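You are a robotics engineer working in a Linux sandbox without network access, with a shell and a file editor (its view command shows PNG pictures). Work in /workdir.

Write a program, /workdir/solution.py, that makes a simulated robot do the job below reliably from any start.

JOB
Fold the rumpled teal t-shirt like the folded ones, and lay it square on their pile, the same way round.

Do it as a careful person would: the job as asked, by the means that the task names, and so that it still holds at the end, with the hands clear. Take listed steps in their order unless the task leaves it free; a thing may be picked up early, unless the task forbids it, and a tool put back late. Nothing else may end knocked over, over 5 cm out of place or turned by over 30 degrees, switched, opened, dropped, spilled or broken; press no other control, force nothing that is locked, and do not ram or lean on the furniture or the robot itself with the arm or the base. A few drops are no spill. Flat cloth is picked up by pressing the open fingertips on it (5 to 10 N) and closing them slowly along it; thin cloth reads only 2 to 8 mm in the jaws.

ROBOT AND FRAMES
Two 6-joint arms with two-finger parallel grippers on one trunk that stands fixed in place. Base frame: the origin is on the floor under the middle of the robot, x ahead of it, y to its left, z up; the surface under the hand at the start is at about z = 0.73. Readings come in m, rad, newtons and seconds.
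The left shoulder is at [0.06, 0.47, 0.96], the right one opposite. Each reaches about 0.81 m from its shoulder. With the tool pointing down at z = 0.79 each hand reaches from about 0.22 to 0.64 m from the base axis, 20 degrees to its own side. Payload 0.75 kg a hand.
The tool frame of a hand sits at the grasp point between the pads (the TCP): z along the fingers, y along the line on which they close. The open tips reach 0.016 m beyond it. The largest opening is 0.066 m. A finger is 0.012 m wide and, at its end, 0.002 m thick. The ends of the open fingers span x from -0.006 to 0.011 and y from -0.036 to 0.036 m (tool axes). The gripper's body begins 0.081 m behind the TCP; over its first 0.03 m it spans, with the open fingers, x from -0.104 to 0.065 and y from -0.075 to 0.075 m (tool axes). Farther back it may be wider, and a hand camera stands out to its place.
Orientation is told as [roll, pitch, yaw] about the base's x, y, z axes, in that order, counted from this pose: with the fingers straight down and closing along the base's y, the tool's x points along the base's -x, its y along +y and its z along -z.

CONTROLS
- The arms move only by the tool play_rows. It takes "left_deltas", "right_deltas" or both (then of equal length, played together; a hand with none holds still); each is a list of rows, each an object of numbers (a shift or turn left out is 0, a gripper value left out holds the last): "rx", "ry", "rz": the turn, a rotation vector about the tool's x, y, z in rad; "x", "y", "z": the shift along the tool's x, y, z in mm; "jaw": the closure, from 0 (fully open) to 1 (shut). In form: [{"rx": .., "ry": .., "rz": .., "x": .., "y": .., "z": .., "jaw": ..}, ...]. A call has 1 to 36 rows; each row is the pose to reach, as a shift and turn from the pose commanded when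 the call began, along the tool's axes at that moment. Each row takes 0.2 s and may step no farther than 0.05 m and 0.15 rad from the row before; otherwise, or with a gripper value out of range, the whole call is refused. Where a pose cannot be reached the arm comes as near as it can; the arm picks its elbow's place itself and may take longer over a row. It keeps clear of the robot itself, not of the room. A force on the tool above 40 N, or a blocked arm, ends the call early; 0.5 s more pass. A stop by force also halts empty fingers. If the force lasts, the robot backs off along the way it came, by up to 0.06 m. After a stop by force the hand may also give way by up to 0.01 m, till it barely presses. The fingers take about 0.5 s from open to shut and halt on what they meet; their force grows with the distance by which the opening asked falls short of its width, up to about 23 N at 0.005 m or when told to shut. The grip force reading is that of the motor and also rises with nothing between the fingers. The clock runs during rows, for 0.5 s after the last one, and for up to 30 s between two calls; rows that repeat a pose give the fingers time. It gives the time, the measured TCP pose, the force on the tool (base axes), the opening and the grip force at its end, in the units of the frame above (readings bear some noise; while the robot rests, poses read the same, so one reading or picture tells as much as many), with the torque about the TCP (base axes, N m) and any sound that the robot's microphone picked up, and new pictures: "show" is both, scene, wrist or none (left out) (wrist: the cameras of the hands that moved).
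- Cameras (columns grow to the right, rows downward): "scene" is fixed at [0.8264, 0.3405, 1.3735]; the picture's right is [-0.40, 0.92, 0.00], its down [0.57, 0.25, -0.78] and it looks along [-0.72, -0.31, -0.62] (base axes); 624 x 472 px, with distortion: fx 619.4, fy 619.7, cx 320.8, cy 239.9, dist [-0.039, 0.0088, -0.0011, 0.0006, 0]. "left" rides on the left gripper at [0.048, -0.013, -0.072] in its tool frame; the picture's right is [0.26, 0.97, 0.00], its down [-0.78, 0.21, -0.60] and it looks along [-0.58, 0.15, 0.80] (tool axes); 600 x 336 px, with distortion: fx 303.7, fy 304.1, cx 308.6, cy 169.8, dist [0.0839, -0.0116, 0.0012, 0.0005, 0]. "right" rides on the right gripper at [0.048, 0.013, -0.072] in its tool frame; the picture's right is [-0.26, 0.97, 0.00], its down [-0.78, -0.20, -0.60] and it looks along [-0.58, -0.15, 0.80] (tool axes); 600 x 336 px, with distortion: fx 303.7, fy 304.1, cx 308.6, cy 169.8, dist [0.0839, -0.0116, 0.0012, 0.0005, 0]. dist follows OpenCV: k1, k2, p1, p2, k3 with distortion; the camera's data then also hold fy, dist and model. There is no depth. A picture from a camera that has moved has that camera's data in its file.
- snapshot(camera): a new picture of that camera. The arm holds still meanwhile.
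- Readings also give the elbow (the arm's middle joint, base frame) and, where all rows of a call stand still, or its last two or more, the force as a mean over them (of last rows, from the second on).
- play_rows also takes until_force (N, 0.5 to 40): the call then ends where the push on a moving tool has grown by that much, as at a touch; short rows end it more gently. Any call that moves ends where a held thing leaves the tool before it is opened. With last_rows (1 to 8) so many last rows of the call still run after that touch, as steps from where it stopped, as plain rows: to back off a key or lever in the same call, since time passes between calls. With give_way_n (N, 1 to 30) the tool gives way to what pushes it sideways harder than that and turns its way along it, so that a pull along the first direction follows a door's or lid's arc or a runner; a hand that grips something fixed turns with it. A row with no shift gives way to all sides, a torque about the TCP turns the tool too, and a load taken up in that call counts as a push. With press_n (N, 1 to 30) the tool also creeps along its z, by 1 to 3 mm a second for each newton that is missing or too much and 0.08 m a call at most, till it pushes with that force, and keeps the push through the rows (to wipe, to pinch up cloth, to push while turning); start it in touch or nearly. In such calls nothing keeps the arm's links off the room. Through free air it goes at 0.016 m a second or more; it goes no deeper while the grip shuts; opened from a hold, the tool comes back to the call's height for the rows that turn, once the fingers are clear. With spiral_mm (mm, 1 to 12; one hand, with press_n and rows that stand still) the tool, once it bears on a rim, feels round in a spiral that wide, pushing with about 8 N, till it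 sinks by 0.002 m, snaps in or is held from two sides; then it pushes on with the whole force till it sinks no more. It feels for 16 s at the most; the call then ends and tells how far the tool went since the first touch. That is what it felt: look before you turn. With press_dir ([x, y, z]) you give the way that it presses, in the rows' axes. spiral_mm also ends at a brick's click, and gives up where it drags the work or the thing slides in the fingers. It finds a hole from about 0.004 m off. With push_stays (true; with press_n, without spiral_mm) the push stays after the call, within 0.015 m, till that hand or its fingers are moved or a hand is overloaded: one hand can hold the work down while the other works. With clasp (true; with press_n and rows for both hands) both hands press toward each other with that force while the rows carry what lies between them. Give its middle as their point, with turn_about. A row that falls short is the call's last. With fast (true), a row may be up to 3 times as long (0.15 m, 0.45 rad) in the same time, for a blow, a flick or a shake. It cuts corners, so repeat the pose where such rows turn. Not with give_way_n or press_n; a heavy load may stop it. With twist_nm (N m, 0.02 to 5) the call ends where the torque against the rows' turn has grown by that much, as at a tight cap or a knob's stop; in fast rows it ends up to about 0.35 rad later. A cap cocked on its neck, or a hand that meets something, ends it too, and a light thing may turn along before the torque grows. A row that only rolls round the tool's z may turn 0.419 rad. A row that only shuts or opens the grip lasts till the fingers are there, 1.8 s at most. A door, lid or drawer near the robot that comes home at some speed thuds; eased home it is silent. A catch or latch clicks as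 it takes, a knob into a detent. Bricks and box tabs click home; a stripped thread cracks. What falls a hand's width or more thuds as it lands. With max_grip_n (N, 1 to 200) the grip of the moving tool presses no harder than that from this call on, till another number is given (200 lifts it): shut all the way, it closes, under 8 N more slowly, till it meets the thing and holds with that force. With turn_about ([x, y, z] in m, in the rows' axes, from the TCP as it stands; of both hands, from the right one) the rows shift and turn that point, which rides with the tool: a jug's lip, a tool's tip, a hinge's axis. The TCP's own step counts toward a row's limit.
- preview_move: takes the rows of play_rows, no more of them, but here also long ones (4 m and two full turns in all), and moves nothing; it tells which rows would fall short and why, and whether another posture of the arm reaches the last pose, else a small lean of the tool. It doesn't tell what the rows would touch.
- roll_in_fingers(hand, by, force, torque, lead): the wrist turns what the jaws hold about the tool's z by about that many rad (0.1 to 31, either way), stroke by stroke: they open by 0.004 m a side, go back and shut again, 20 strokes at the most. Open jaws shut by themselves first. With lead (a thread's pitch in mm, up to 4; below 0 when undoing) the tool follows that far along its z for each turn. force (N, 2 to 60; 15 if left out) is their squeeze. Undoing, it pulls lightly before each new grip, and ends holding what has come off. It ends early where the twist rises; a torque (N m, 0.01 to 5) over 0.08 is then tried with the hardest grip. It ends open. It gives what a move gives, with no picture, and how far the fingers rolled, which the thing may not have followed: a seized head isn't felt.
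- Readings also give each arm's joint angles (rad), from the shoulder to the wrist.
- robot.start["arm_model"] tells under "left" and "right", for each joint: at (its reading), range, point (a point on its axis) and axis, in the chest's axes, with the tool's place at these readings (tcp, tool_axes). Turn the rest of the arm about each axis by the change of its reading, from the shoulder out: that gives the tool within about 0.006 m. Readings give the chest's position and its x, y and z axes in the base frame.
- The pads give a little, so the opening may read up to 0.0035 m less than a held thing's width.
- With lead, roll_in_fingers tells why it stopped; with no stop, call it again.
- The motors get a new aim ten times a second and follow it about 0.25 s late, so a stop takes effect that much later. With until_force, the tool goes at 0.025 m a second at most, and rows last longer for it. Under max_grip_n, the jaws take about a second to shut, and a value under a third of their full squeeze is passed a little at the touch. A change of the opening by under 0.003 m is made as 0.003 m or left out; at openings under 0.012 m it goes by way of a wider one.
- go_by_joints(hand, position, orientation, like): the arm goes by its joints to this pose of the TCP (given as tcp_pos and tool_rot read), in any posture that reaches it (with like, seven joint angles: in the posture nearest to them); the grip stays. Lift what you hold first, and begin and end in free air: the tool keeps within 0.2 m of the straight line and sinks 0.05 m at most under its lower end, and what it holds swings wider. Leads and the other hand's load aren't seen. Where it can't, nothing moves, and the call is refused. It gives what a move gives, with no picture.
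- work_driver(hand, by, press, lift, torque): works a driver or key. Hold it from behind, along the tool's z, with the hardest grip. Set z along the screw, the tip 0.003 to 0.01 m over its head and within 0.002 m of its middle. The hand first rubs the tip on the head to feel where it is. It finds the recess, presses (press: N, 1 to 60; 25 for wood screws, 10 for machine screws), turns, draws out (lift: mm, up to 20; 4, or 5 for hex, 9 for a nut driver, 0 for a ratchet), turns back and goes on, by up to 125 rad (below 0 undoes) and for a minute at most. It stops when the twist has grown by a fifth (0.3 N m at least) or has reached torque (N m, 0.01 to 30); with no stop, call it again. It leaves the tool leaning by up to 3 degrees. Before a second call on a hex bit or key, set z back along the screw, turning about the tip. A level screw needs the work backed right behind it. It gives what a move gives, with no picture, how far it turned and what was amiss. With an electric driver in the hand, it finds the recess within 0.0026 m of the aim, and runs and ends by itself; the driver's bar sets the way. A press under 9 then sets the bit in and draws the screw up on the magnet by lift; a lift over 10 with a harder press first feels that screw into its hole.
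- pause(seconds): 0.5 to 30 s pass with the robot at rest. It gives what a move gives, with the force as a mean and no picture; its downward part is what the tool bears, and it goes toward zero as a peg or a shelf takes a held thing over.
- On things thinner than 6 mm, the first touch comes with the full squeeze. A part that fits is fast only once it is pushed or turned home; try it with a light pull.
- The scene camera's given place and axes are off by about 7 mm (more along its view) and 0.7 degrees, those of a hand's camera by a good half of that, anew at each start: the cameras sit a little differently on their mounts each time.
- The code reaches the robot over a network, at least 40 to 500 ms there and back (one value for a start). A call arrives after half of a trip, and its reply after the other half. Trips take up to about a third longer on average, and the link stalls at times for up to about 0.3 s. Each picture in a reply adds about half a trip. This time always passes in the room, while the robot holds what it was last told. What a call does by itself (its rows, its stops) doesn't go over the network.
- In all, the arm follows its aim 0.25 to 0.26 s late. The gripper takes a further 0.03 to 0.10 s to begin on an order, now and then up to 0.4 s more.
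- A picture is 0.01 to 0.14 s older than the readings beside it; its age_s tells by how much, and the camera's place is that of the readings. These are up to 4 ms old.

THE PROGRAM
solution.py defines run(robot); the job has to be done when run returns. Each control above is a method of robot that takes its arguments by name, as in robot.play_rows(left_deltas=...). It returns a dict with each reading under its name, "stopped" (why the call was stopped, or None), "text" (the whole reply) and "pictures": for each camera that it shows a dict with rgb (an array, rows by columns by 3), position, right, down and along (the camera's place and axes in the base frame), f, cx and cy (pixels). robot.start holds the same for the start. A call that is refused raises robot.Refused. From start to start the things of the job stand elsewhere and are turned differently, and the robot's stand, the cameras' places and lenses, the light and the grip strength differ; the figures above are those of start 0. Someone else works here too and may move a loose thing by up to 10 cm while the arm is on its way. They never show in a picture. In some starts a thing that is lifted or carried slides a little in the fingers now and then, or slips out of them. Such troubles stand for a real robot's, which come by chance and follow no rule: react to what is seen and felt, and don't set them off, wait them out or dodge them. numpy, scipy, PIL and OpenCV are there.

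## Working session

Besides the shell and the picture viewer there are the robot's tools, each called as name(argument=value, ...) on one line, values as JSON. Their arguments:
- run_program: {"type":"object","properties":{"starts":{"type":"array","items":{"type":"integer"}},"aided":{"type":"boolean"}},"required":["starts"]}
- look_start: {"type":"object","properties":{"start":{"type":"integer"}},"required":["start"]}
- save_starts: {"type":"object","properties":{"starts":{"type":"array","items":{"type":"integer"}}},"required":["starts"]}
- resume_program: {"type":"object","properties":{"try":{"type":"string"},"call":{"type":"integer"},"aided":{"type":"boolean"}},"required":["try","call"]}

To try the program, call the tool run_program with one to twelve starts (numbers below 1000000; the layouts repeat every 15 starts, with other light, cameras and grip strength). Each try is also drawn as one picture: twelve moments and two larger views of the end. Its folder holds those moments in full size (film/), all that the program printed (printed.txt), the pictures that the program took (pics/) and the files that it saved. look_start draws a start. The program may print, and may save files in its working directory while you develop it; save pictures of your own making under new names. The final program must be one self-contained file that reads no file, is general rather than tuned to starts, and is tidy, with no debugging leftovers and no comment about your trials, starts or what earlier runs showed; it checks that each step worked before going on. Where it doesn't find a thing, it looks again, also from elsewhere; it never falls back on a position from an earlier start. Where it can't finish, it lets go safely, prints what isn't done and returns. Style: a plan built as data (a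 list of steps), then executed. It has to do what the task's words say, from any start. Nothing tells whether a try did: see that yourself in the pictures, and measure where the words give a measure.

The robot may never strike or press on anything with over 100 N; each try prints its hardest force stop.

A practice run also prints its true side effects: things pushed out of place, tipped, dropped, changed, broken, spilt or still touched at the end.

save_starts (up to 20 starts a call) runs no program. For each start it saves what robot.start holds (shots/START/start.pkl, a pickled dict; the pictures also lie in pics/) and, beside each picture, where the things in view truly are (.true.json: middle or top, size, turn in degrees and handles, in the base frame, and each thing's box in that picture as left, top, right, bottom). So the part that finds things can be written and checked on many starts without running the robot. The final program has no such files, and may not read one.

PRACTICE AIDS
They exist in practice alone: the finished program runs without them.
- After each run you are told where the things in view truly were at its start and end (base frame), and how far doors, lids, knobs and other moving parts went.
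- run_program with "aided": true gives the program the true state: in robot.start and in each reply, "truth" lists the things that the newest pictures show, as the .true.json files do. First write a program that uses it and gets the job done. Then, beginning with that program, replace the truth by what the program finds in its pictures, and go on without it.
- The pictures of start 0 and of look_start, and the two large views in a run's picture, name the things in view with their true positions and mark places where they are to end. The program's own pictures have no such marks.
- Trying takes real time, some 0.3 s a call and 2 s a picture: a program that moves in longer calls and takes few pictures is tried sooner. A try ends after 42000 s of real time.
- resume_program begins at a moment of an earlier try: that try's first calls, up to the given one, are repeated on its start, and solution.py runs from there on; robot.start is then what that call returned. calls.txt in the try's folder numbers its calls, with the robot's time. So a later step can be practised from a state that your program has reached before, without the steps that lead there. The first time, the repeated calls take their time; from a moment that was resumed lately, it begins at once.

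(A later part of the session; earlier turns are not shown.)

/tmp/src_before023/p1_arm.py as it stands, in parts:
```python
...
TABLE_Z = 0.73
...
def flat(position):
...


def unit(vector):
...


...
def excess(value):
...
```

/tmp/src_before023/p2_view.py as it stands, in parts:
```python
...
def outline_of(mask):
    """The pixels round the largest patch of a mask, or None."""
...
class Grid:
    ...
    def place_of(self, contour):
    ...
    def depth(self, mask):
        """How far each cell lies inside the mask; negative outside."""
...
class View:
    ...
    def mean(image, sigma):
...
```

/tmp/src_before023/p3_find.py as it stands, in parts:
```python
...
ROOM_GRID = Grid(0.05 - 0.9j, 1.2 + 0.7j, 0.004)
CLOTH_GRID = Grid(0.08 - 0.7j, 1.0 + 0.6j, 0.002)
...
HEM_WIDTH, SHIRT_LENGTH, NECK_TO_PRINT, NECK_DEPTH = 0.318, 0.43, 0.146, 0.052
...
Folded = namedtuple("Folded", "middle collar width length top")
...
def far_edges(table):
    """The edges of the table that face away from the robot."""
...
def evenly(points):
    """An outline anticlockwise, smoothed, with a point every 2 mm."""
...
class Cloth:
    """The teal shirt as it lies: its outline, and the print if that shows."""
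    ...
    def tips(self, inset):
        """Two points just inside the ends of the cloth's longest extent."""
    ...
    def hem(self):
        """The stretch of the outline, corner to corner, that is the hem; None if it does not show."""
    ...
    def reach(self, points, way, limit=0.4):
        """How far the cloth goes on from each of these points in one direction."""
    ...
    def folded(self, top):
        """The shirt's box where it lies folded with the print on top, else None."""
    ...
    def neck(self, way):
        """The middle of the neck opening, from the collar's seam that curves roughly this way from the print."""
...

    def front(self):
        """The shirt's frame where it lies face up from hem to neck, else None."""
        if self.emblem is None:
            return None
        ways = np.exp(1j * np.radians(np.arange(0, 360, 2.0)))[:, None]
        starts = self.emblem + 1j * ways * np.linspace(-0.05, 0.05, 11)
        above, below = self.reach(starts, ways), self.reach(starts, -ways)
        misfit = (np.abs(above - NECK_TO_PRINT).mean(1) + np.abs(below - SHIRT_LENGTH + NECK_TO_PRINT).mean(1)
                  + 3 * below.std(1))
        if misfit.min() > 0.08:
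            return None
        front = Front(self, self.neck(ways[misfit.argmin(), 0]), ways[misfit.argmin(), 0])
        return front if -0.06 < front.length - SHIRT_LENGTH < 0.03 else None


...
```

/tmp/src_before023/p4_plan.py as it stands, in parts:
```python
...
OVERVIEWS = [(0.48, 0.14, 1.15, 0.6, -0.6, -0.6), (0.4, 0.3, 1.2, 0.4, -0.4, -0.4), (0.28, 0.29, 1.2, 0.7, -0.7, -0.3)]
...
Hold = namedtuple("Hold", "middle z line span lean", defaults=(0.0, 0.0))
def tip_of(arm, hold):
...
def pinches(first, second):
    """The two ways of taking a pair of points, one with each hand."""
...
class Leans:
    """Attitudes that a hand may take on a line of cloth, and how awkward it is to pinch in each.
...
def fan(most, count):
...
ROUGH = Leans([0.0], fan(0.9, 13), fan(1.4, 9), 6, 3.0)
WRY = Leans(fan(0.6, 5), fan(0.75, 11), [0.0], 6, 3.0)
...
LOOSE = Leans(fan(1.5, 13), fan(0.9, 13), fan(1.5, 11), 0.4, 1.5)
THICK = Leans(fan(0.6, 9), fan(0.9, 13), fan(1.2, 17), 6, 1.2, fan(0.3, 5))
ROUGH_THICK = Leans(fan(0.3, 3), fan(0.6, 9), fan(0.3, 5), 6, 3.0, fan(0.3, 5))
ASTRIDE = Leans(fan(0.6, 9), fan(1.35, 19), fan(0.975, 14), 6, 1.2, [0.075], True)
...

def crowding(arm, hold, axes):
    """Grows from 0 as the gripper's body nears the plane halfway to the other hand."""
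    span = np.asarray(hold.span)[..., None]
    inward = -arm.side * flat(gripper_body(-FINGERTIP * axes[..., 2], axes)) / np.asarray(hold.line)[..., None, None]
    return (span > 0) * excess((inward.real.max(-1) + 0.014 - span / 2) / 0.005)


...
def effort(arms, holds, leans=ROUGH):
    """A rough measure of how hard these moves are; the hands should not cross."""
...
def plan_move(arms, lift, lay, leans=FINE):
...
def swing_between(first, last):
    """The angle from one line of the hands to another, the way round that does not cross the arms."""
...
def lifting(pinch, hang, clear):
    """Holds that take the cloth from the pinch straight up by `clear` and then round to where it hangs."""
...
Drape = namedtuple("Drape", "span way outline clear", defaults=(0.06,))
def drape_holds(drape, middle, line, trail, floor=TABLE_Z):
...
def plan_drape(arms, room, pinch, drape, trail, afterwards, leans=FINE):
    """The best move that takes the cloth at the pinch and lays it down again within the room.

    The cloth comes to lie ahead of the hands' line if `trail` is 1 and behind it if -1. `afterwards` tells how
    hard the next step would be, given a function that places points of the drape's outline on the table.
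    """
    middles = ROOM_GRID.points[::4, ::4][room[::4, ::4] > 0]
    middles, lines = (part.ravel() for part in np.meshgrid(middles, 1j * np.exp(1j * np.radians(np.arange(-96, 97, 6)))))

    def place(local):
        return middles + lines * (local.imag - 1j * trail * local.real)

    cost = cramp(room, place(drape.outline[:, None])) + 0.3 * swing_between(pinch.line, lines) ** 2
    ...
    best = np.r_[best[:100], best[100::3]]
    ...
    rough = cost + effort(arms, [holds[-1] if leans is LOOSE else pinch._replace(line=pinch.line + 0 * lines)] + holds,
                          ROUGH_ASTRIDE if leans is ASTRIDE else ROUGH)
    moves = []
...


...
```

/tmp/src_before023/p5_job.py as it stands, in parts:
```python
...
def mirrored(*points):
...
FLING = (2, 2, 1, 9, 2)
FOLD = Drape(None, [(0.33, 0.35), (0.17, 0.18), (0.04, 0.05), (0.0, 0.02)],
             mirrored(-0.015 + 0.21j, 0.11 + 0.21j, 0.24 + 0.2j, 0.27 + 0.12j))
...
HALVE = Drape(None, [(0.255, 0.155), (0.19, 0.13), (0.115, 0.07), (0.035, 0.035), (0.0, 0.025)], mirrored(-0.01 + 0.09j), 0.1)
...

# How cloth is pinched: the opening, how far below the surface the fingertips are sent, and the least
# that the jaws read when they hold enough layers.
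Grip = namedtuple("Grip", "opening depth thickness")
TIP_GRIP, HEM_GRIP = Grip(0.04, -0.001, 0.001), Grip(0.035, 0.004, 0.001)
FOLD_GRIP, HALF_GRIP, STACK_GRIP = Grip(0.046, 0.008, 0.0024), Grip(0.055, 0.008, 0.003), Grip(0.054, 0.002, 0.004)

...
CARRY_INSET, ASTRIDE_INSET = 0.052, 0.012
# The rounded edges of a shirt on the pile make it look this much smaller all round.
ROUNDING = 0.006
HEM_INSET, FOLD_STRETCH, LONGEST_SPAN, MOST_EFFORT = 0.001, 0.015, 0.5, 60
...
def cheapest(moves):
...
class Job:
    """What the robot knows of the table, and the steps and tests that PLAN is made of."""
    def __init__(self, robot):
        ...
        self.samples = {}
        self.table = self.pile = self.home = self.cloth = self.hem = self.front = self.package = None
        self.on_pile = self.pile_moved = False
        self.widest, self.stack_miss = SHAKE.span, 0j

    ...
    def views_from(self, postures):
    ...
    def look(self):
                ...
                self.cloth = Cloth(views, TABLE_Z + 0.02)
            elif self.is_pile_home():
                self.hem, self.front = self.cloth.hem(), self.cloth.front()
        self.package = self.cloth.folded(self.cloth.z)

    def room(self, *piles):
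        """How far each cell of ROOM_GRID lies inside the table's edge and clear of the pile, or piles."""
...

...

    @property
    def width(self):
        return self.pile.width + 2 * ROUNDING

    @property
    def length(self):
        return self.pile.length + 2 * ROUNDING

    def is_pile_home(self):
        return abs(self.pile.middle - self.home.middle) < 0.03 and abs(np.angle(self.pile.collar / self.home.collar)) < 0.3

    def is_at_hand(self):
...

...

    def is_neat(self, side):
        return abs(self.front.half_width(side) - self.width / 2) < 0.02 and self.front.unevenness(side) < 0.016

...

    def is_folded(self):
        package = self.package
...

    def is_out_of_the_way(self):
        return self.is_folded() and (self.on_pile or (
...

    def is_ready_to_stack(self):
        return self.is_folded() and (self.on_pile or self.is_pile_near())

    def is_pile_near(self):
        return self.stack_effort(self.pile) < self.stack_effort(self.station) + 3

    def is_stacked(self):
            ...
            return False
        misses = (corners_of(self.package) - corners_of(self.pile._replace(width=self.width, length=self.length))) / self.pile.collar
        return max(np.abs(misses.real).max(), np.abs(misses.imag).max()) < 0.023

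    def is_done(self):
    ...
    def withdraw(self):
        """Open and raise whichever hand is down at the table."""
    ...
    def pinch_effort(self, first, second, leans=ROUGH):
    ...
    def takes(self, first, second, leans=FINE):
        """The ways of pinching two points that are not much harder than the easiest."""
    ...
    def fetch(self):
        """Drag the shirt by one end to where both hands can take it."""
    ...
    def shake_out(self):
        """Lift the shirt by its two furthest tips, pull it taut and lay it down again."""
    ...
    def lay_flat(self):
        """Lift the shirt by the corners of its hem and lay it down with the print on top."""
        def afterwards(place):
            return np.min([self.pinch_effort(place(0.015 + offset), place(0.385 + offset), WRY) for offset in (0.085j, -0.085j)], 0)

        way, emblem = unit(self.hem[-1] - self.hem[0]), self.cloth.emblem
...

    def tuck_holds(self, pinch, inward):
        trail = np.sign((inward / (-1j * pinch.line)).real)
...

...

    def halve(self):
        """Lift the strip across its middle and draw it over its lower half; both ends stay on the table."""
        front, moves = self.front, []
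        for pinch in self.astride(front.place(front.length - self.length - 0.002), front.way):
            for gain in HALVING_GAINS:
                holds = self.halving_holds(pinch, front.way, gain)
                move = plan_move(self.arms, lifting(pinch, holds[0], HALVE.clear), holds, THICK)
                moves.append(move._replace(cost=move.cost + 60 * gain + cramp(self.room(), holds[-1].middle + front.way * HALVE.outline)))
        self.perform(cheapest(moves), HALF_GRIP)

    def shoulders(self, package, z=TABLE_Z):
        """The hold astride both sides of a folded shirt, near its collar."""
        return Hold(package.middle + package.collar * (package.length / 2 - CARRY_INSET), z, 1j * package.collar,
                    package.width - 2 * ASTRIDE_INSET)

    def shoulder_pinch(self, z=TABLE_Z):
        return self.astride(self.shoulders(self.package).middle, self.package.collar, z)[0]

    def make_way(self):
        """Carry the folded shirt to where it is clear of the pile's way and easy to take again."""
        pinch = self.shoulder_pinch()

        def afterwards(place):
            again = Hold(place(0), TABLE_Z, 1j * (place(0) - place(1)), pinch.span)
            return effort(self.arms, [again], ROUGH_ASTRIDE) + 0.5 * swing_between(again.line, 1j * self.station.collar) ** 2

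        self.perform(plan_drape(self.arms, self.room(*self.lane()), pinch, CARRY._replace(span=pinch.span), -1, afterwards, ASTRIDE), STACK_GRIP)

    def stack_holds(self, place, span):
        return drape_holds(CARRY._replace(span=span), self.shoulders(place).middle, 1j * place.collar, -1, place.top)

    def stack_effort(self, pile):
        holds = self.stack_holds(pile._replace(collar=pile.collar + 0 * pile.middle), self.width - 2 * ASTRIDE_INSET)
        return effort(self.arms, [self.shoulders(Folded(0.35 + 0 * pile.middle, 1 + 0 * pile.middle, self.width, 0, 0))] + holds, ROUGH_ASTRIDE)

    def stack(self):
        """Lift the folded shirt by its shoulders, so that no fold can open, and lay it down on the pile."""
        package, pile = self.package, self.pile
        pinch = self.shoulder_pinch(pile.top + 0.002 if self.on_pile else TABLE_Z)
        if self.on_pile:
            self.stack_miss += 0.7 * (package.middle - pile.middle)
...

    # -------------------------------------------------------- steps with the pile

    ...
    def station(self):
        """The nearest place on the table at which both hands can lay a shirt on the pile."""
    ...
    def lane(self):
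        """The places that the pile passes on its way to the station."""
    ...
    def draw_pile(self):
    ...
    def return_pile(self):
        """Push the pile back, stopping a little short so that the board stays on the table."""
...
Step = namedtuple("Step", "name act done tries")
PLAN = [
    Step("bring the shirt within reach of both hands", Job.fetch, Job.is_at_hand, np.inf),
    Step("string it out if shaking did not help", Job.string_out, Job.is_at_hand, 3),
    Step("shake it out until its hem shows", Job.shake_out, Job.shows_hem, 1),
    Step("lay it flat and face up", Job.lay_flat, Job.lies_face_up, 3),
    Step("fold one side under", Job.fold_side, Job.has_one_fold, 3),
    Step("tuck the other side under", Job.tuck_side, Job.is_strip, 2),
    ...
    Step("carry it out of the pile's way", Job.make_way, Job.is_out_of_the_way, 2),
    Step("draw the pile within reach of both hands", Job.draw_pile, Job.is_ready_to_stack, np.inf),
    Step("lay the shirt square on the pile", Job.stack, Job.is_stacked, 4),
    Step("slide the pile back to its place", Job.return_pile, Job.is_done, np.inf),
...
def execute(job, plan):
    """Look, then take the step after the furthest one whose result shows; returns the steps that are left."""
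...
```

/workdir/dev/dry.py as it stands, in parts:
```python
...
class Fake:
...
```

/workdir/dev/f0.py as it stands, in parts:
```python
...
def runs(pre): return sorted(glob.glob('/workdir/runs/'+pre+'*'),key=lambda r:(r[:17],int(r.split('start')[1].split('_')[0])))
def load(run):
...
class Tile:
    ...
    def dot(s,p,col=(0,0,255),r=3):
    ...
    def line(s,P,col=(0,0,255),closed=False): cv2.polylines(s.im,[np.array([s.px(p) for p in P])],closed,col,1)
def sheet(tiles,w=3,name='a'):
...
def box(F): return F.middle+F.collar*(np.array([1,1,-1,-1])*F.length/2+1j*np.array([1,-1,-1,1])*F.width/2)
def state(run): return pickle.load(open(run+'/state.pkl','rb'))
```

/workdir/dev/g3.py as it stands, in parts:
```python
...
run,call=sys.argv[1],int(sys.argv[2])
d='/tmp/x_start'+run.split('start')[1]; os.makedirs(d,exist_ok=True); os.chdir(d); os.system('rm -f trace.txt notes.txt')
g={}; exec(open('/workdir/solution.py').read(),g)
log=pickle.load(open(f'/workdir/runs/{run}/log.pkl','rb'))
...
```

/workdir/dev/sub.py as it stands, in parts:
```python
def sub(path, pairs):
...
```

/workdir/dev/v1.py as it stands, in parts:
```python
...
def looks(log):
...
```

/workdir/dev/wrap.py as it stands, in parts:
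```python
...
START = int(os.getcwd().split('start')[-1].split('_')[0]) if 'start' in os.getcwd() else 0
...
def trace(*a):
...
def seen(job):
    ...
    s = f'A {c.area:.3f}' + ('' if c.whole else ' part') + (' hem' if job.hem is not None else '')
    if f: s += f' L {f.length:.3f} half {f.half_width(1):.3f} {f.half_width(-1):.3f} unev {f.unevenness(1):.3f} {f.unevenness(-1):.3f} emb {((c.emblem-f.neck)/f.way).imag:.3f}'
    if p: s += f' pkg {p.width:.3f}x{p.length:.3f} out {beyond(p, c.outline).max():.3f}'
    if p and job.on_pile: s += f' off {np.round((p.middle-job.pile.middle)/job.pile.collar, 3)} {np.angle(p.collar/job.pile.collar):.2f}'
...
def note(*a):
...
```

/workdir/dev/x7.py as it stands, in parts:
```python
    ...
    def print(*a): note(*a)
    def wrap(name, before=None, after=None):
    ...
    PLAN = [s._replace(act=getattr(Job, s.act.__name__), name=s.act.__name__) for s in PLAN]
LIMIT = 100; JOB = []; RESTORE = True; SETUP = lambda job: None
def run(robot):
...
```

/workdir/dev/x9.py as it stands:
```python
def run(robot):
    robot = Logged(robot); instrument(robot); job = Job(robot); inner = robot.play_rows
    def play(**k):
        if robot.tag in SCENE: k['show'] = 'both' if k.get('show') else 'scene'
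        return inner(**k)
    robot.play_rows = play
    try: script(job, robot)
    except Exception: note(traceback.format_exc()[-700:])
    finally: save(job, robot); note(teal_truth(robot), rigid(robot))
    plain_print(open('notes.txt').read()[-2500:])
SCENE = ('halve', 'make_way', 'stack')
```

```bash
cd /workdir; cat > /tmp/e1.py <<'EOF'
exec(open('/workdir/dev/sub.py').read())
s=open('/workdir/src/p3_find.py').read()
i=s.index('    def front(self):')
s=s[:i]+'''    def front(self, length):
        """The shirt's frame where it lies face up, spread out and about so long, else None."""
        if self.emblem is None:
            return None
        ways = np.exp(1j * np.radians(np.arange(0, 360, 2.0)))[:, None]
        starts = self.emblem + 1j * ways * np.linspace(-0.05, 0.05, 11)
        above, below = self.reach(starts, ways), self.reach(starts, -ways)
        misfit = np.abs(above - NECK_TO_PRINT).mean(1) + np.abs(below - length + NECK_TO_PRINT).mean(1) + 3 * below.std(1)
        if misfit.min() > 0.08:
            return None
        front = Front(self, self.neck(ways[misfit.argmin(), 0]), ways[misfit.argmin(), 0])
        return front if -0.04 < front.length - length < 0.03 and min(map(front.half_width, (1, -1))) > 0.125 else None


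class Front:
    """A shirt lying face up, whole or halved. Its frame has the lower edge at 0, x toward the neck and y to the left."""

    def __init__(self, cloth, neck, way):
        across = np.linspace(-0.11, 0.11, 23)
        for _ in range(3):
            depths = NECK_TO_PRINT + cloth.reach(neck + way * (1j * across - NECK_TO_PRINT), -way)
            slant, self.length = np.polyfit(across, depths, 1)
            way = way * unit(1 + 1j * slant)
        self.cloth, self.neck, self.way, self.bow = cloth, neck, way, np.abs(depths - self.length).max()

    def place(self, local):
        return self.neck + self.way * (local - self.length)

    def half_width(self, side):
        """How far one side lies from the neck's line, just below the sleeve."""
        rows = self.length - np.linspace(0.185, 0.21, 6)
        return np.median(self.cloth.reach(self.place(np.maximum(rows, 0.02)), side * 1j * self.way))

    def ends(self, offset, inset):
        """The points just inside the lower edge and the shoulder on a line beside the middle."""
        start, ways = self.place(0.1 + 1j * offset), np.array([-self.way, self.way])
        return start + ways * (np.minimum(self.cloth.reach(start, ways), [0.11, self.length - 0.108]) - inset)
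'''
open('/workdir/src/p3_find.py','w').write(s)

s=open('/workdir/src/p5_job.py').read()
def cut(a,b,new):
    global s
    i=s.index(a); j=s.index(b,i); s=s[:i]+new+s[j:]
cut('FOLD = Drape(None','# How cloth is pinched','''HALVE = Drape(None, [(0.24, 0.255), (0.03, 0.05), (0.0, 0.025)], mirrored(-0.01 + 0.16j, 0.1 + 0.2j, 0.17 + 0.21j, 0.215 + 0.15j))
WRAP = Drape(None, [(0.02, 0.335), (0.03, 0.315), (0.185, 0.16), (0.04, 0.05), (0.0, 0.02)], mirrored(-0.01 + 0.115j, 0.18 + 0.115j))

''')
cut('FOLD_GRIP, HALF_GRIP','# The rounded edges','''SIDE_GRIP, WRAP_GRIP = Grip(0.042, 0.006, 0.0024), Grip(0.055, 0.008, 0.0042)

# A fold comes to lie this far beyond the line on which it was pinched.
FOLD_BULGE = 0.009
# The share of its length, from the hem, at which the shirt is halved, and how far from its ends the half is taken.
HALVING_SHARE, WRAP_INSET = 0.49, 0.022
''')
s=s.replace("self.hem = self.front = self.package = None\n        self.on_pile","self.hem = self.front = self.half = self.package = None\n        self.on_pile")
s=s.replace("        self.hem = self.front = self.package = None\n        if self.on_pile:","        self.hem = self.front = self.half = self.package = None\n        if self.on_pile:")
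cut('            elif self.is_pile_home():\n                self.hem','        self.package = self.cloth.folded(self.cloth.z)','''            elif self.cloth.area < 0.095:
                self.half = Cloth(views, TABLE_Z + 0.01).front(SHIRT_LENGTH / 2 + 0.01)
            if self.is_pile_home():
                self.hem, self.front = self.cloth.hem(), self.cloth.front(SHIRT_LENGTH)
''')
cut('    def is_neat(self, side):','    def is_folded(self):','''    def is_halved(self):
        half = self.half
        return (half is not None and abs(half.length - self.length) < 0.024 and half.bow < 0.012
                and ((half.cloth.outline - half.neck) / half.way).real.max() < 0.018)

''')
cut('    def is_out_of_the_way(self):','    def is_pile_near(self):','''    def is_ready_to_stack(self):
        return self.is_halved() and self.is_pile_near() or self.on_pile and self.is_folded()

''')
cut('    def tuck_holds(self','    # -------------------------------------------------------- steps with the pile','''    def halve(self):
        """Lift the shirt across its middle and lay it down on its lower half, clear of the pile's way."""
        front, costs = self.front, self.wrap_efforts(self.station)

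        def afterwards(place):
            way, efforts = place(1) - place(0), []
            for (side, hand), cost in costs.items():
                pinch = Hold(place(0) + way * (0.1 + 1j * side * self.offset), TABLE_Z, hand * way, self.length - 0.06)
                efforts.append(cost + effort(self.arms, [pinch], WRY) + 0.5 * swing_between(pinch.line, hand * self.station.collar) ** 2)
            return np.min(efforts, 0)

        sides = (front.place(HALVING_SHARE * front.length + 1j * side * (front.half_width(side) - 0.014)) for side in (1, -1))
        self.perform(cheapest(plan_drape(self.arms, self.room(*self.lane()), pinch, HALVE._replace(span=pinch.span + FOLD_STRETCH),
                                         np.sign((1j * front.way / pinch.line).real), afterwards)
                              for pinch in self.takes(*sides)), SIDE_GRIP)

    def wrap_holds(self, place, side, hand, ends):
        """The holds with which the line from one of `ends` to the other, on one side of a halved shirt, is laid on a place.

        The ends are measured from the middle of that place; `hand` is 1 if the left hand has the collar's end, else -1.
        """
        return drape_holds(WRAP._replace(span=ends[1] - ends[0] + FOLD_STRETCH), place.middle + place.collar * (
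            np.mean(ends) + 1j * side * self.offset), hand * place.collar, side * hand, place.top)

    def wrap_efforts(self, pile):
        """How hard it is to lay the shirt on a pile, for each side and hand that may be used."""
        pile, ends = pile._replace(collar=pile.collar + 0 * pile.middle), np.array([-0.5, 0.5]) * (self.length - 0.06)
        return {(side, hand): effort(self.arms, self.wrap_holds(pile, side, hand, ends)[::-1], ALOFT)
                for side in (1, -1) for hand in (1, -1)}

    def stack_effort(self, pile):
        return np.min(list(self.wrap_efforts(pile).values()), 0)

    def stack(self):
        """Lift the halved shirt by one side's fold line and lay it on the pile in a zigzag that folds both sides under."""
        half, moves = self.half, []
        for side in (1, -1):
            points = half.ends(side * self.offset, WRAP_INSET)
            ends = ((points - half.place(half.length / 2)) / half.way).real
            for hand, pinch in zip((-1, 1), pinches(*points)):
                holds = self.wrap_holds(self.pile, side, hand, ends)
                move = plan_move(self.arms, lifting(pinch, holds[0], 0.25), holds)
                moves.append(move._replace(cost=move.cost + excess((-pinch.line.imag - 0.2) / 0.15)))
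        self.perform(cheapest(moves), WRAP_GRIP)
        self.on_pile = True

''')
s=s.replace('''    def is_pile_home(self):''','''    @property
    def offset(self):
        """How far from the middle the shirt is pinched for a side fold."""
        return self.width / 2 - FOLD_BULGE

    def is_pile_home(self):''')
cut('    Step("fold one side under"','    Step("draw the pile','''    Step("fold it in half", Job.halve, Job.is_halved, 2),
''')
s=s.replace('Step("lay the shirt square on the pile", Job.stack, Job.is_stacked, 4)','Step("fold its sides under and lay it square on the pile", Job.stack, Job.is_stacked, 4)')
open('/workdir/src/p5_job.py','w').write(s)

s=open('/workdir/src/p4_plan.py').read()
cut('THICK = Leans','\n\ndef crowding','''ALOFT = Leans([0.0], fan(0.9, 7), fan(1.4, 9), 3, 3.0, fan(0.7, 5))
''')
s=s.replace("ROUGH_ASTRIDE if leans is ASTRIDE else ROUGH","ROUGH")
open('/workdir/src/p4_plan.py','w').write(s)
EOF
python /tmp/e1.py
cat > dev/g1.py <<'EOF'
# synthetic pipeline through the planner
exec(open('/workdir/dev/f0.py').read())
sys.path.insert(0,'/workdir/dev'); from dry import Fake
def synth(poly,emblem=None,z=0.735):
    c=Cloth.__new__(Cloth); g=CLOTH_GRID; i=(np.array(poly)-g.low)/g.cell
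    m=cv2.fillPoly(np.zeros(g.shape,np.uint8),[np.round(np.stack([i.imag,i.real],1)).astype(np.int32)],1)>0
    c.mask=m; c.area=m.sum()*4e-6; c.whole=True; c.middle=g.points[m].mean(); c.depth=g.depth(m); c.outline=evenly(g.place_of(outline_of(m))); c.emblem=emblem; c.z=z
    return c
Cloth.has_moved=lambda s,v:False
def shirt(hem,way,cut=0):
    h=np.array([cut+0.159j,0.29+0.159j,0.27+0.21j,0.34+0.24j,0.395+0.15j,0.43+0.055j,0.42])-cut
    return hem+way*np.r_[h,h.conj()[::-1]]
T=[]
R=[r for r in runs('011') if len(sys.argv)<2 or r[-3:] in sys.argv[1:]]
for r in R:
    log,arms,views=load(r); S=state(r); V=views(4,5,6)
    f=Fake(globals(),log[0]); job=Job(f); job.table=S['table']; job.pile=job.home=Folded(*S['pile']); job.views_from(OVERVIEWS[-1:])
    for a in job.arms: a.walls=far_edges(job.table)
    job.cloth=Cloth(V,0.75)
    t=Tile(V,0.52-0.08j,0.52,0.73,380,r[-3:]); t.line(ROOM_GRID.place_of(outline_of(job.room()>0)),(255,255,255),True)
    M=[]; P=job.perform
    def perform(move,*a,**k): M.append(move); print('  %.1f'%move.cost,'(%.0fs)'%(time.time()-t0),end=''); P(move._replace(cost=0),*a,**k); job.views_from(OVERVIEWS)
    job.perform=perform; print(r[-3:],'eff %.1f'%job.pinch_effort(*job.cloth.tips(0.024),LOOSE),end='')
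    def frame():
        h,p=M[-1].holds[-1],M[-1].holds[-2]; return h.middle,unit(p.middle-h.middle),h.line
    def setf(hem,way,cut=0,col=(0,0,255)):
        p=shirt(hem,way,cut); job.cloth=synth(p,hem+way*(0.284-cut)); t.line(p,col,True); return Front(job.cloth,hem+way*(0.43-cut),way)
    if not job.is_at_hand():
        t0=time.time(); tips=job.cloth.tips(0.024); job.fetch(); a,b=M[-1].holds[0].middle,M[-1].holds[-1].middle; t.line([a,b],(0,255,255)); o=max(tips,key=lambda p:abs(p-a))
        if abs(o-b)>0.44: o=b+0.44*unit(o-b)
        job.cloth=synth([b,(o+b)/2+0.2j*(o-b),o,(o+b)/2-0.2j*(o-b)])
    t0=time.time(); job.shake_out(); m,a,l=frame(); t.line(m+a*np.array([0.22j,-0.22j,0.25-0.16j,0.25+0.16j]),(0,0,0),True)
    job.hem=m+a*np.array([0.25-0.159j,0.25+0.159j]); job.cloth.emblem=None
    t0=time.time(); job.lay_flat(); m,a,l=frame(); job.front=setf(m,a)
    t0=time.time(); st=job.station; t.line(box(st),(0,128,255),True); t.line([st.middle,st.middle+0.1*st.collar],(0,128,255))
    job.halve(); m,a,l=frame(); job.half=setf(m-0.005*a,a,0.208,(0,255,0))
    print('  station',np.round((st.middle-job.home.middle)/job.home.collar,2),np.round(st.middle,2),{k:round(float(v),1) for k,v in job.wrap_efforts(st).items()},end='')
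    job.pile=st; t0=time.time(); job.stack()
    for arm,col in zip(job.arms,((255,0,0),(0,0,255))): t.dot([flat(tip_of(arm,M[-1].holds[k])) for k in (0,-1)],col)
    print('  bad',f.bad,'t',round(f.t),flush=True); T.append(t)
sheet(T,4,os.environ.get('OUT','a'))
EOF
(OUT=a python dev/g1.py 105 106 107 108 109 110 > /tmp/g1a.txt 2>&1 &  OUT=b python dev/g1.py 111 112 113 114 115 116 > /tmp/g1b.txt 2>&1; wait); cat /tmp/g1a.txt /tmp/g1b.txt | grep -v BAD | cut -c1-260
```

```text
  bad 3 t 114
106 eff 0.4  0.8 (3s)  2.4 (8s)  7.4 (9s)  station (-0.05+0.22j) (0.38-0.14j) {(1, 1): 108.7, (1, -1): 1.0, (-1, 1): 371.4, (-1, -1): 62.2}  5.9 (2s)  bad 0 t 111
107 eff 0.1  0.4 (4s)  3.0 (8s)  5.3 (8s)  station (-0.03+0.36j) (0.33-0.15j) {(1, 1): 28.9, (1, -1): 0.8, (-1, 1): 171.0, (-1, -1): 71.7}  9.5 (2s)  bad 0 t 107
108 eff 0.0  0.5 (3s)  2.5 (8s)  5.5 (9s)  station (-0.08+0.36j) (0.33-0.16j) {(1, 1): 70.2, (1, -1): 0.7, (-1, 1): 255.3, (-1, -1): 73.7}  6.2 (2s)  bad 0 t 108
109 eff 1.0  6.2 (4s)  4.0 (9s)  27.8 (10s)  station (0.08+0.42j) (0.55-0.01j) {(1, 1): 10.0, (1, -1): 1802.4, (-1, 1): 115.5, (-1, -1): 1870.8}  20.5 (2s)  bad 0 t 112
110 eff 0.2  0.7 (3s)  2.4 (7s)  5.2 (8s)  station (-0.05+0.36j) (0.32-0.15j) {(1, 1): 28.8, (1, -1): 0.8, (-1, 1): 179.2, (-1, -1): 72.9}  8.5 (1s)  bad 0 t 112
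111 eff 0.0  0.3 (3s)  2.6 (8s)  5.1 (8s)  station (-0.05+0.36j) (0.33-0.16j) {(1, 1): 65.9, (1, -1): 0.7, (-1, 1): 240.1, (-1, -1): 63.7}  6.2 (2s)  bad 0 t 108
  bad 11 t 113
113 eff 2.3  3.0 (3s)  2.6 (7s)  4.7 (7s)  station (-0.02+0.16j) (0.34-0.15j) {(1, 1): 60.7, (1, -1): 0.8, (-1, 1): 217.5, (-1, -1): 66.4}  6.5 (2s)  bad 0 t 110
114 eff 0.0  0.3 (3s)  2.5 (7s)  4.8 (8s)  station (-0.07+0.34j) (0.31-0.16j) {(1, 1): 68.0, (1, -1): 0.5, (-1, 1): 255.7, (-1, -1): 86.6}  10.8 (1s)  bad 0 t 108
115 eff 0.0  0.4 (3s)  10.5 (8s)  16.1 (9s)  station (-0.1+0.26j) (0.39-0.15j) {(1, 1): 139.6, (1, -1): 3.6, (-1, 1): 507.5, (-1, -1): 53.2}  5.8 (1s)  bad 0 t 106
116 eff 91.1  4.5 (0s)  0.3 (3s)  9.5 (8s)  18.4 (8s)  station (-0.05+0.18j) (0.39-0.14j) {(1, 1): 119.7, (1, -1): 4.3, (-1, 1): 428.5, (-1, -1): 47.6}  4.0 (2s)  bad 0 t 130
```

```bash
cd /workdir; cat /tmp/g1a.txt /tmp/g1b.txt | grep -A3 -E "^(105|112)" | cut -c1-260; python -c "
import cv2,numpy as np
a=cv2.imread('viz/a.png');b=cv2.imread('viz/b.png')
T=[im[r*380:(r+1)*380,c*380:(c+1)*380] for im in (a,b) for r in range(2) for c in range(4) if r*4+c<6]
cv2.imwrite('viz/c.png',np.vstack([np.hstack(T[i:i+4]) for i in range(0,12,4)]))"
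```

```text
105 eff 2.2  6.8 (4s)  6.3 (9s)  96.8 (9s)  station (0.03+0.34j) (0.52-0j) {(1, 1): 0.8, (1, -1): 1636.3, (-1, 1): 51.9, (-1, -1): 1657.3}  52.4 (2s)   BAD row left 2 [0.426 0.004 0.73 ] [-0.9   1.23  0.6  -0.    1.32 -0.48] 0.594
   BAD row left 3 [0.426 0.004 0.73 ] [-0.9   1.23  0.6  -0.    1.32 -0.48] 0.594
   BAD row left 4 [0.426 0.004 0.73 ] [-0.9   1.23  0.6  -0.    1.32 -0.48] 0.594
  bad 3 t 114
--
112 eff 5.2  10.9 (4s)  4.5 (9s)  88.1 (9s)  station (-0.02+0.42j) (0.45-0.11j) {(1, 1): 9.7, (1, -1): 308.6, (-1, 1): 103.4, (-1, -1): 443.1}  35.1 (1s)   BAD row left 2 [0.461 0.03  0.738] [-0.83  1.23  0.56 -0.    1.35 -0.56] 0.596
   BAD row left 3 [0.461 0.03  0.738] [-0.83  1.23  0.56 -0.    1.35 -0.56] 0.596
   BAD row left 4 [0.461 0.03  0.738] [-0.83  1.23  0.56 -0.    1.35 -0.56] 0.596
   BAD row left 1 [0.461 0.03  0.744] [-0.83  1.22  0.56 -0.    1.36 -0.56] 0.596
```

View /workdir/viz/c.png

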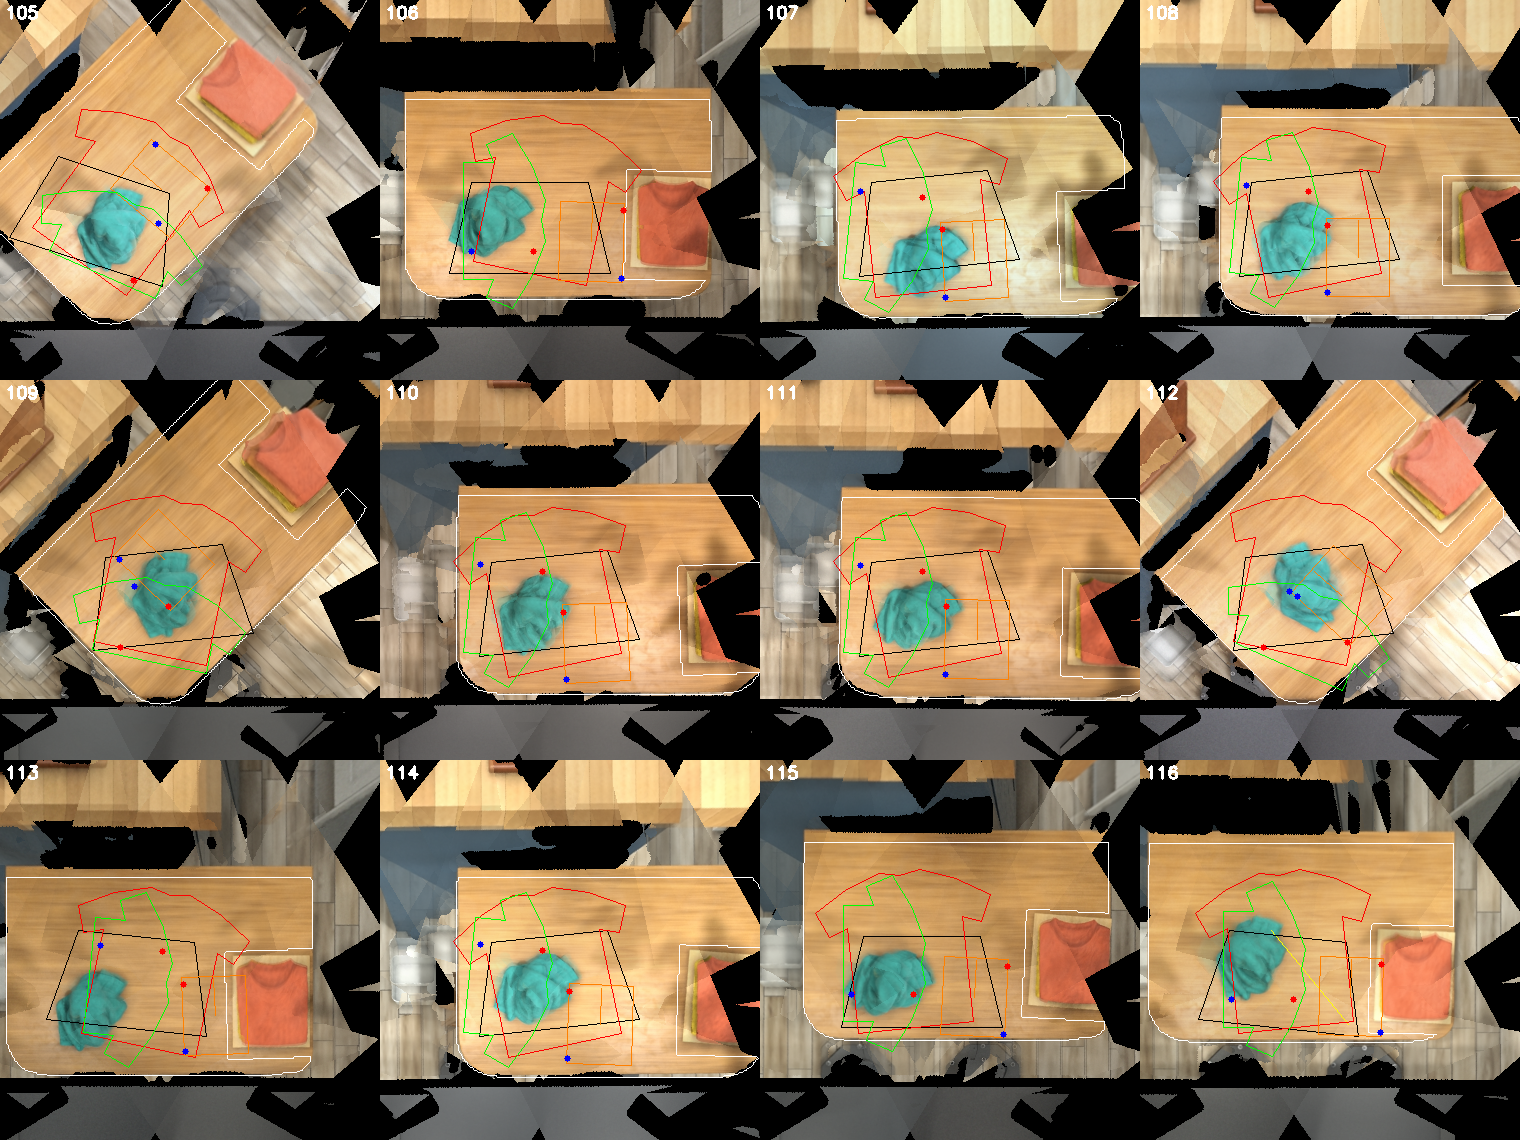

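```bash
cd /workdir; cat > /tmp/e2.py <<'EOF'
exec(open('/workdir/dev/sub.py').read())
sub('p5_job.py',[("            return np.min([self.pinch_effort(place(0.015 + offset), place(0.385 + offset), WRY) for offset in (0.085j, -0.085j)], 0)\n",
"            return self.pinch_effort(place(0.2 + 0.145j), place(0.2 - 0.145j))\n")])
EOF
python /tmp/e2.py
python - <<'EOF'
s=open('/workdir/dev/wrap.py').read()
i=s.index("    if f: s +="); j=s.index("    if p: s +=")
s=s[:i]+"""    for n, f in (('flat', f), ('half', job.half)):
        if f: s += f' {n} L {f.length:.3f} hw {f.half_width(1):.3f} {f.half_width(-1):.3f} bow {f.bow:.3f} emb {((c.emblem-f.neck)/f.way).imag:.3f} over {((f.cloth.outline-f.neck)/f.way).real.max():.3f}'
"""+s[j:]
open('/workdir/dev/wrap.py','w').write(s)
EOF
cat > dev/y.py <<'EOF'
SCENE = ('halve', 'stack', 'wrap')
def wrap_on_table(job, robot, reach):
    robot.tag = 'wrap'; moves = []; p, h = job.package, job.half
    drape = WRAP._replace(way=[(reach - 0.325, 0.335), (reach - 0.315, 0.315), (reach - 0.16, 0.16)] + WRAP.way[-2:])
    for side in (1, -1):
        if h: points, way = h.ends(side * job.offset, WRAP_INSET), h.way
        else:
            way = p.collar; mid = p.middle + 1j * side * way * (job.cloth.reach(p.middle, 1j * side * way) - 0.016); ways = np.array([-way, way])
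            points = mid + ways * (job.cloth.reach(mid, ways) - WRAP_INSET)
        for hand, pinch in zip((-1, 1), pinches(*points)):
            if effort(job.arms, [pinch], WRY) < 40:
                moves.append((effort(job.arms, [pinch], WRY), pinch, side * hand))
    _, pinch, trail = min(moves, key=lambda m: m[0])
    move = plan_drape(job.arms, job.room(), pinch, drape._replace(span=pinch.span + FOLD_STRETCH), trail, lambda place: job.pinch_effort(place(0.08j), place(-0.08j)))
    note('wrap', reach); job.perform(move, WRAP_GRIP); robot.tag = ''
def script(job, robot):
    global PLAN, MOST_STEPS, MOST_EFFORT
    mv = job.body.move
    def move(*ways, **k):
        if robot.tag in ('wrap', 'stack') and len(ways) == 4 and ways[0].opening is None and not k:
            return mv(*ways[:2]) or mv(*ways[2:3]) or mv(*ways[3:])
        return mv(*ways, **k)
    job.body.move = move
    table = START in (105, 107, 113)
    if table: job.lane = lambda: []
    MOST_STEPS = 7
    left = execute(job, [s._replace(done=(lambda job: job.half is not None) if s.name == 'halve' else s.done) for s in PLAN[:5]])
    if left: return
    if table:
        for reach in (0.345, 0.345, 0.36):
            if not (job.half or job.package): return
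            try: wrap_on_table(job, robot, reach)
            except Setback as e: note('setback', e); job.withdraw()
            job.look()
    else:
        job.draw_pile(); job.look(); job.stack(); job.look()
        note('stacked', job.is_stacked())
        if job.is_folded(): job.return_pile(); job.look(); note('done', job.is_done())
EOF
sed -i '/^SCENE = /d' dev/x9.py; cat dev/x9.py | tail -3; sed -i 's/^LIMIT = 100/LIMIT = 75/' dev/x7.py
bash dev/mk.sh x7.py x9.py y.py
cat > /tmp/t1.py <<'EOF'
exec(open('/workdir/dev/v1.py').read().split("if __name__")[0])
for r,k in (('020_start105',33),('020_start107',23),('020_start111',23),('020_start113',23)):
    log,arms,views=load(runs(r)[0]); L={idx[-1]:idx for idx in looks(log)}; V=views(*L[k]); C=Cloth(V); F=C.front(0.43)
    print(r,F.length,F.half_width(1),F.half_width(-1),F.bow,C.front(0.225))
    loc=(CLOTH_GRID.points-F.place(0))/F.way; C.mask&=loc.real>F.length-0.222; C.depth=CLOTH_GRID.depth(C.mask); C.outline=evenly(CLOTH_GRID.place_of(outline_of(C.mask)))
    H=C.front(0.225); print('  ',C.mask.sum()*4e-6,H.length,H.half_width(1),H.half_width(-1),H.bow,np.angle(H.way/F.way),(H.ends(0.086,0.022)-H.place(0))/H.way,((C.outline-H.neck)/H.way).real.max())
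EOF
python /tmp/t1.py
cat > /tmp/t2.py <<'EOF'
# dry run of the table wrap and of the stack with a synthetic half
import sys,os,pickle,numpy as np
sys.path.insert(0,'/workdir/dev'); from dry import Fake
os.makedirs('/tmp/x_start107',exist_ok=True); os.chdir('/tmp/x_start107'); os.system('rm -f trace.txt notes.txt')
g={}; exec(open('/workdir/solution.py').read(),g)
src=open('/workdir/dev/g1.py').read(); exec(src[src.index('def synth'):src.index('T=[]')],g)
log=pickle.load(open('/workdir/runs/020_start107/log.pkl','rb'))
f=Fake(g,log[0]); f.Refused=type('Refused',(Exception,),{})
n=[0]
def look(job):
    job.views_from(g['OVERVIEWS'][-1:]); n[0]+=1; job.hem=job.front=job.half=job.package=None
    hem,way=0.27+0.0j,np.exp(-0.3j)
    if n[0]==1: job.cloth=g['synth'](g['shirt'](hem,way),hem+way*0.284); job.front=g['Front'](job.cloth,hem+way*0.43,way)
    elif n[0]==2: job.cloth=g['synth'](g['shirt'](hem,way,0.208),hem+way*0.076); job.half=g['Front'](job.cloth,hem+way*0.222,way)
    else: job.package=g['Folded'](0.38+0j,-1j,0.19,0.22,0.75); job.cloth=g['synth'](g['corners_of'](job.package))
g['Job'].look=look
g['run'](f); print('bad',f.bad)
EOF
python /tmp/t2.py
```

```text
    except Exception: note(traceback.format_exc()[-700:])
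    finally: save(job, robot); note(teal_truth(robot), rigid(robot))
    plain_print(open('notes.txt').read()[-2500:])
020_start105 0.4386521739130434 0.1455 0.1535 0.0013478260869565495 None
   0.07145599999999999 0.22247826086956524 0.146 0.154 0.0005217391304347396 0.00019766831255536526 [0.022+0.086j 0.179+0.086j] -0.0009382665646678575
020_start107 0.4154347826086957 0.155 0.1645 0.00156521739130433 None
   0.069228 0.22239130434782606 0.154 0.1645 0.0006086956521739184 -0.0016797545270476606 [0.021+0.086j 0.178+0.086j] -0.000876060569755616
020_start111 0.41565217391304354 0.166 0.157 0.0016521739130435087 None
   0.078204 0.22247826086956524 0.1655 0.157 0.0005217391304347396 -0.0006919672060407462 [0.023+0.086j 0.192+0.086j] -0.001575848641438959
020_start113 0.4307391304347826 0.154 0.1605 0.0017391304347825765 None
   0.069936 0.22252173913043483 0.154 0.1605 0.0005217391304348507 9.868109836430814e-05 [0.023+0.086j 0.182+0.086j] -0.001910501377996062
  [1] 0min A 0.146 flat L 0.431 hw 0.161 0.160 bow 0.001 emb 0.001 over 0.000
halve
    cost 1.7 [0.47-0.06j 0.29-0.08j] [73. 66.]
    grip [0.003, 0.003]
    held [0.003, 0.003]
  [8] 0min A 0.079 half L 0.223 hw 0.161 0.159 bow 0.001 emb 0.001 over -0.000
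wrap 0.345
    cost 32.1 [0.4 +0.05j 0.39+0.09j] [-17.  42.]
    grip [0.003, 0.003]
    held [0.003, 0.003]
  [21] 0min A 0.042 pkg 0.190x0.220 out 0.000
wrap 0.345
    cost 0.3 [0.46+0.j   0.39-0.04j] [90. 90.]
    grip [0.003, 0.003]
    held [0.003, 0.003]
  [34] 0min A 0.042 pkg 0.190x0.220 out 0.000
wrap 0.36
    cost 0.3 [0.46+0.j   0.4 -0.04j] [90. 90.]
    grip [0.003, 0.003]
    held [0.003, 0.003]
  [47] 0min A 0.042 pkg 0.190x0.220 out 0.000
{'centre': [0.329, -0.015, 0.762], 'corners': [[0.238, 0.052, 0.734], [0.357, -0.139, 0.738], [0.42, -0.075, 0.732], [0.276, 0.095, 0.733]], 'top_z': 0.841, 'neck': [0.408, -0.051, 0.735]} b[0.375, -0.505]-90 o[0.37, -0.51]-89

bad 0
```

```bash
cd /workdir; cat > /tmp/e3.py <<'EOF'
exec(open('/workdir/dev/sub.py').read())
sub('p3_find.py',[("[0.11, self.length - 0.108]","[0.11, self.length - 0.118]")])
sub('p5_job.py',[("HALVING_SHARE, WRAP_INSET = 0.49, 0.022","HALVING_SHARE, WRAP_INSET = 0.483, 0.02")])
EOF
python /tmp/e3.py; bash dev/mk.sh x7.py x9.py y.py; python /tmp/t2.py | tail -4
```

```text
{'centre': [0.329, -0.015, 0.762], 'corners': [[0.238, 0.052, 0.734], [0.357, -0.139, 0.738], [0.42, -0.075, 0.732], [0.276, 0.095, 0.733]], 'top_z': 0.841, 'neck': [0.408, -0.051, 0.735]} b[0.375, -0.505]-90 o[0.37, -0.51]-89

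bad 0
```

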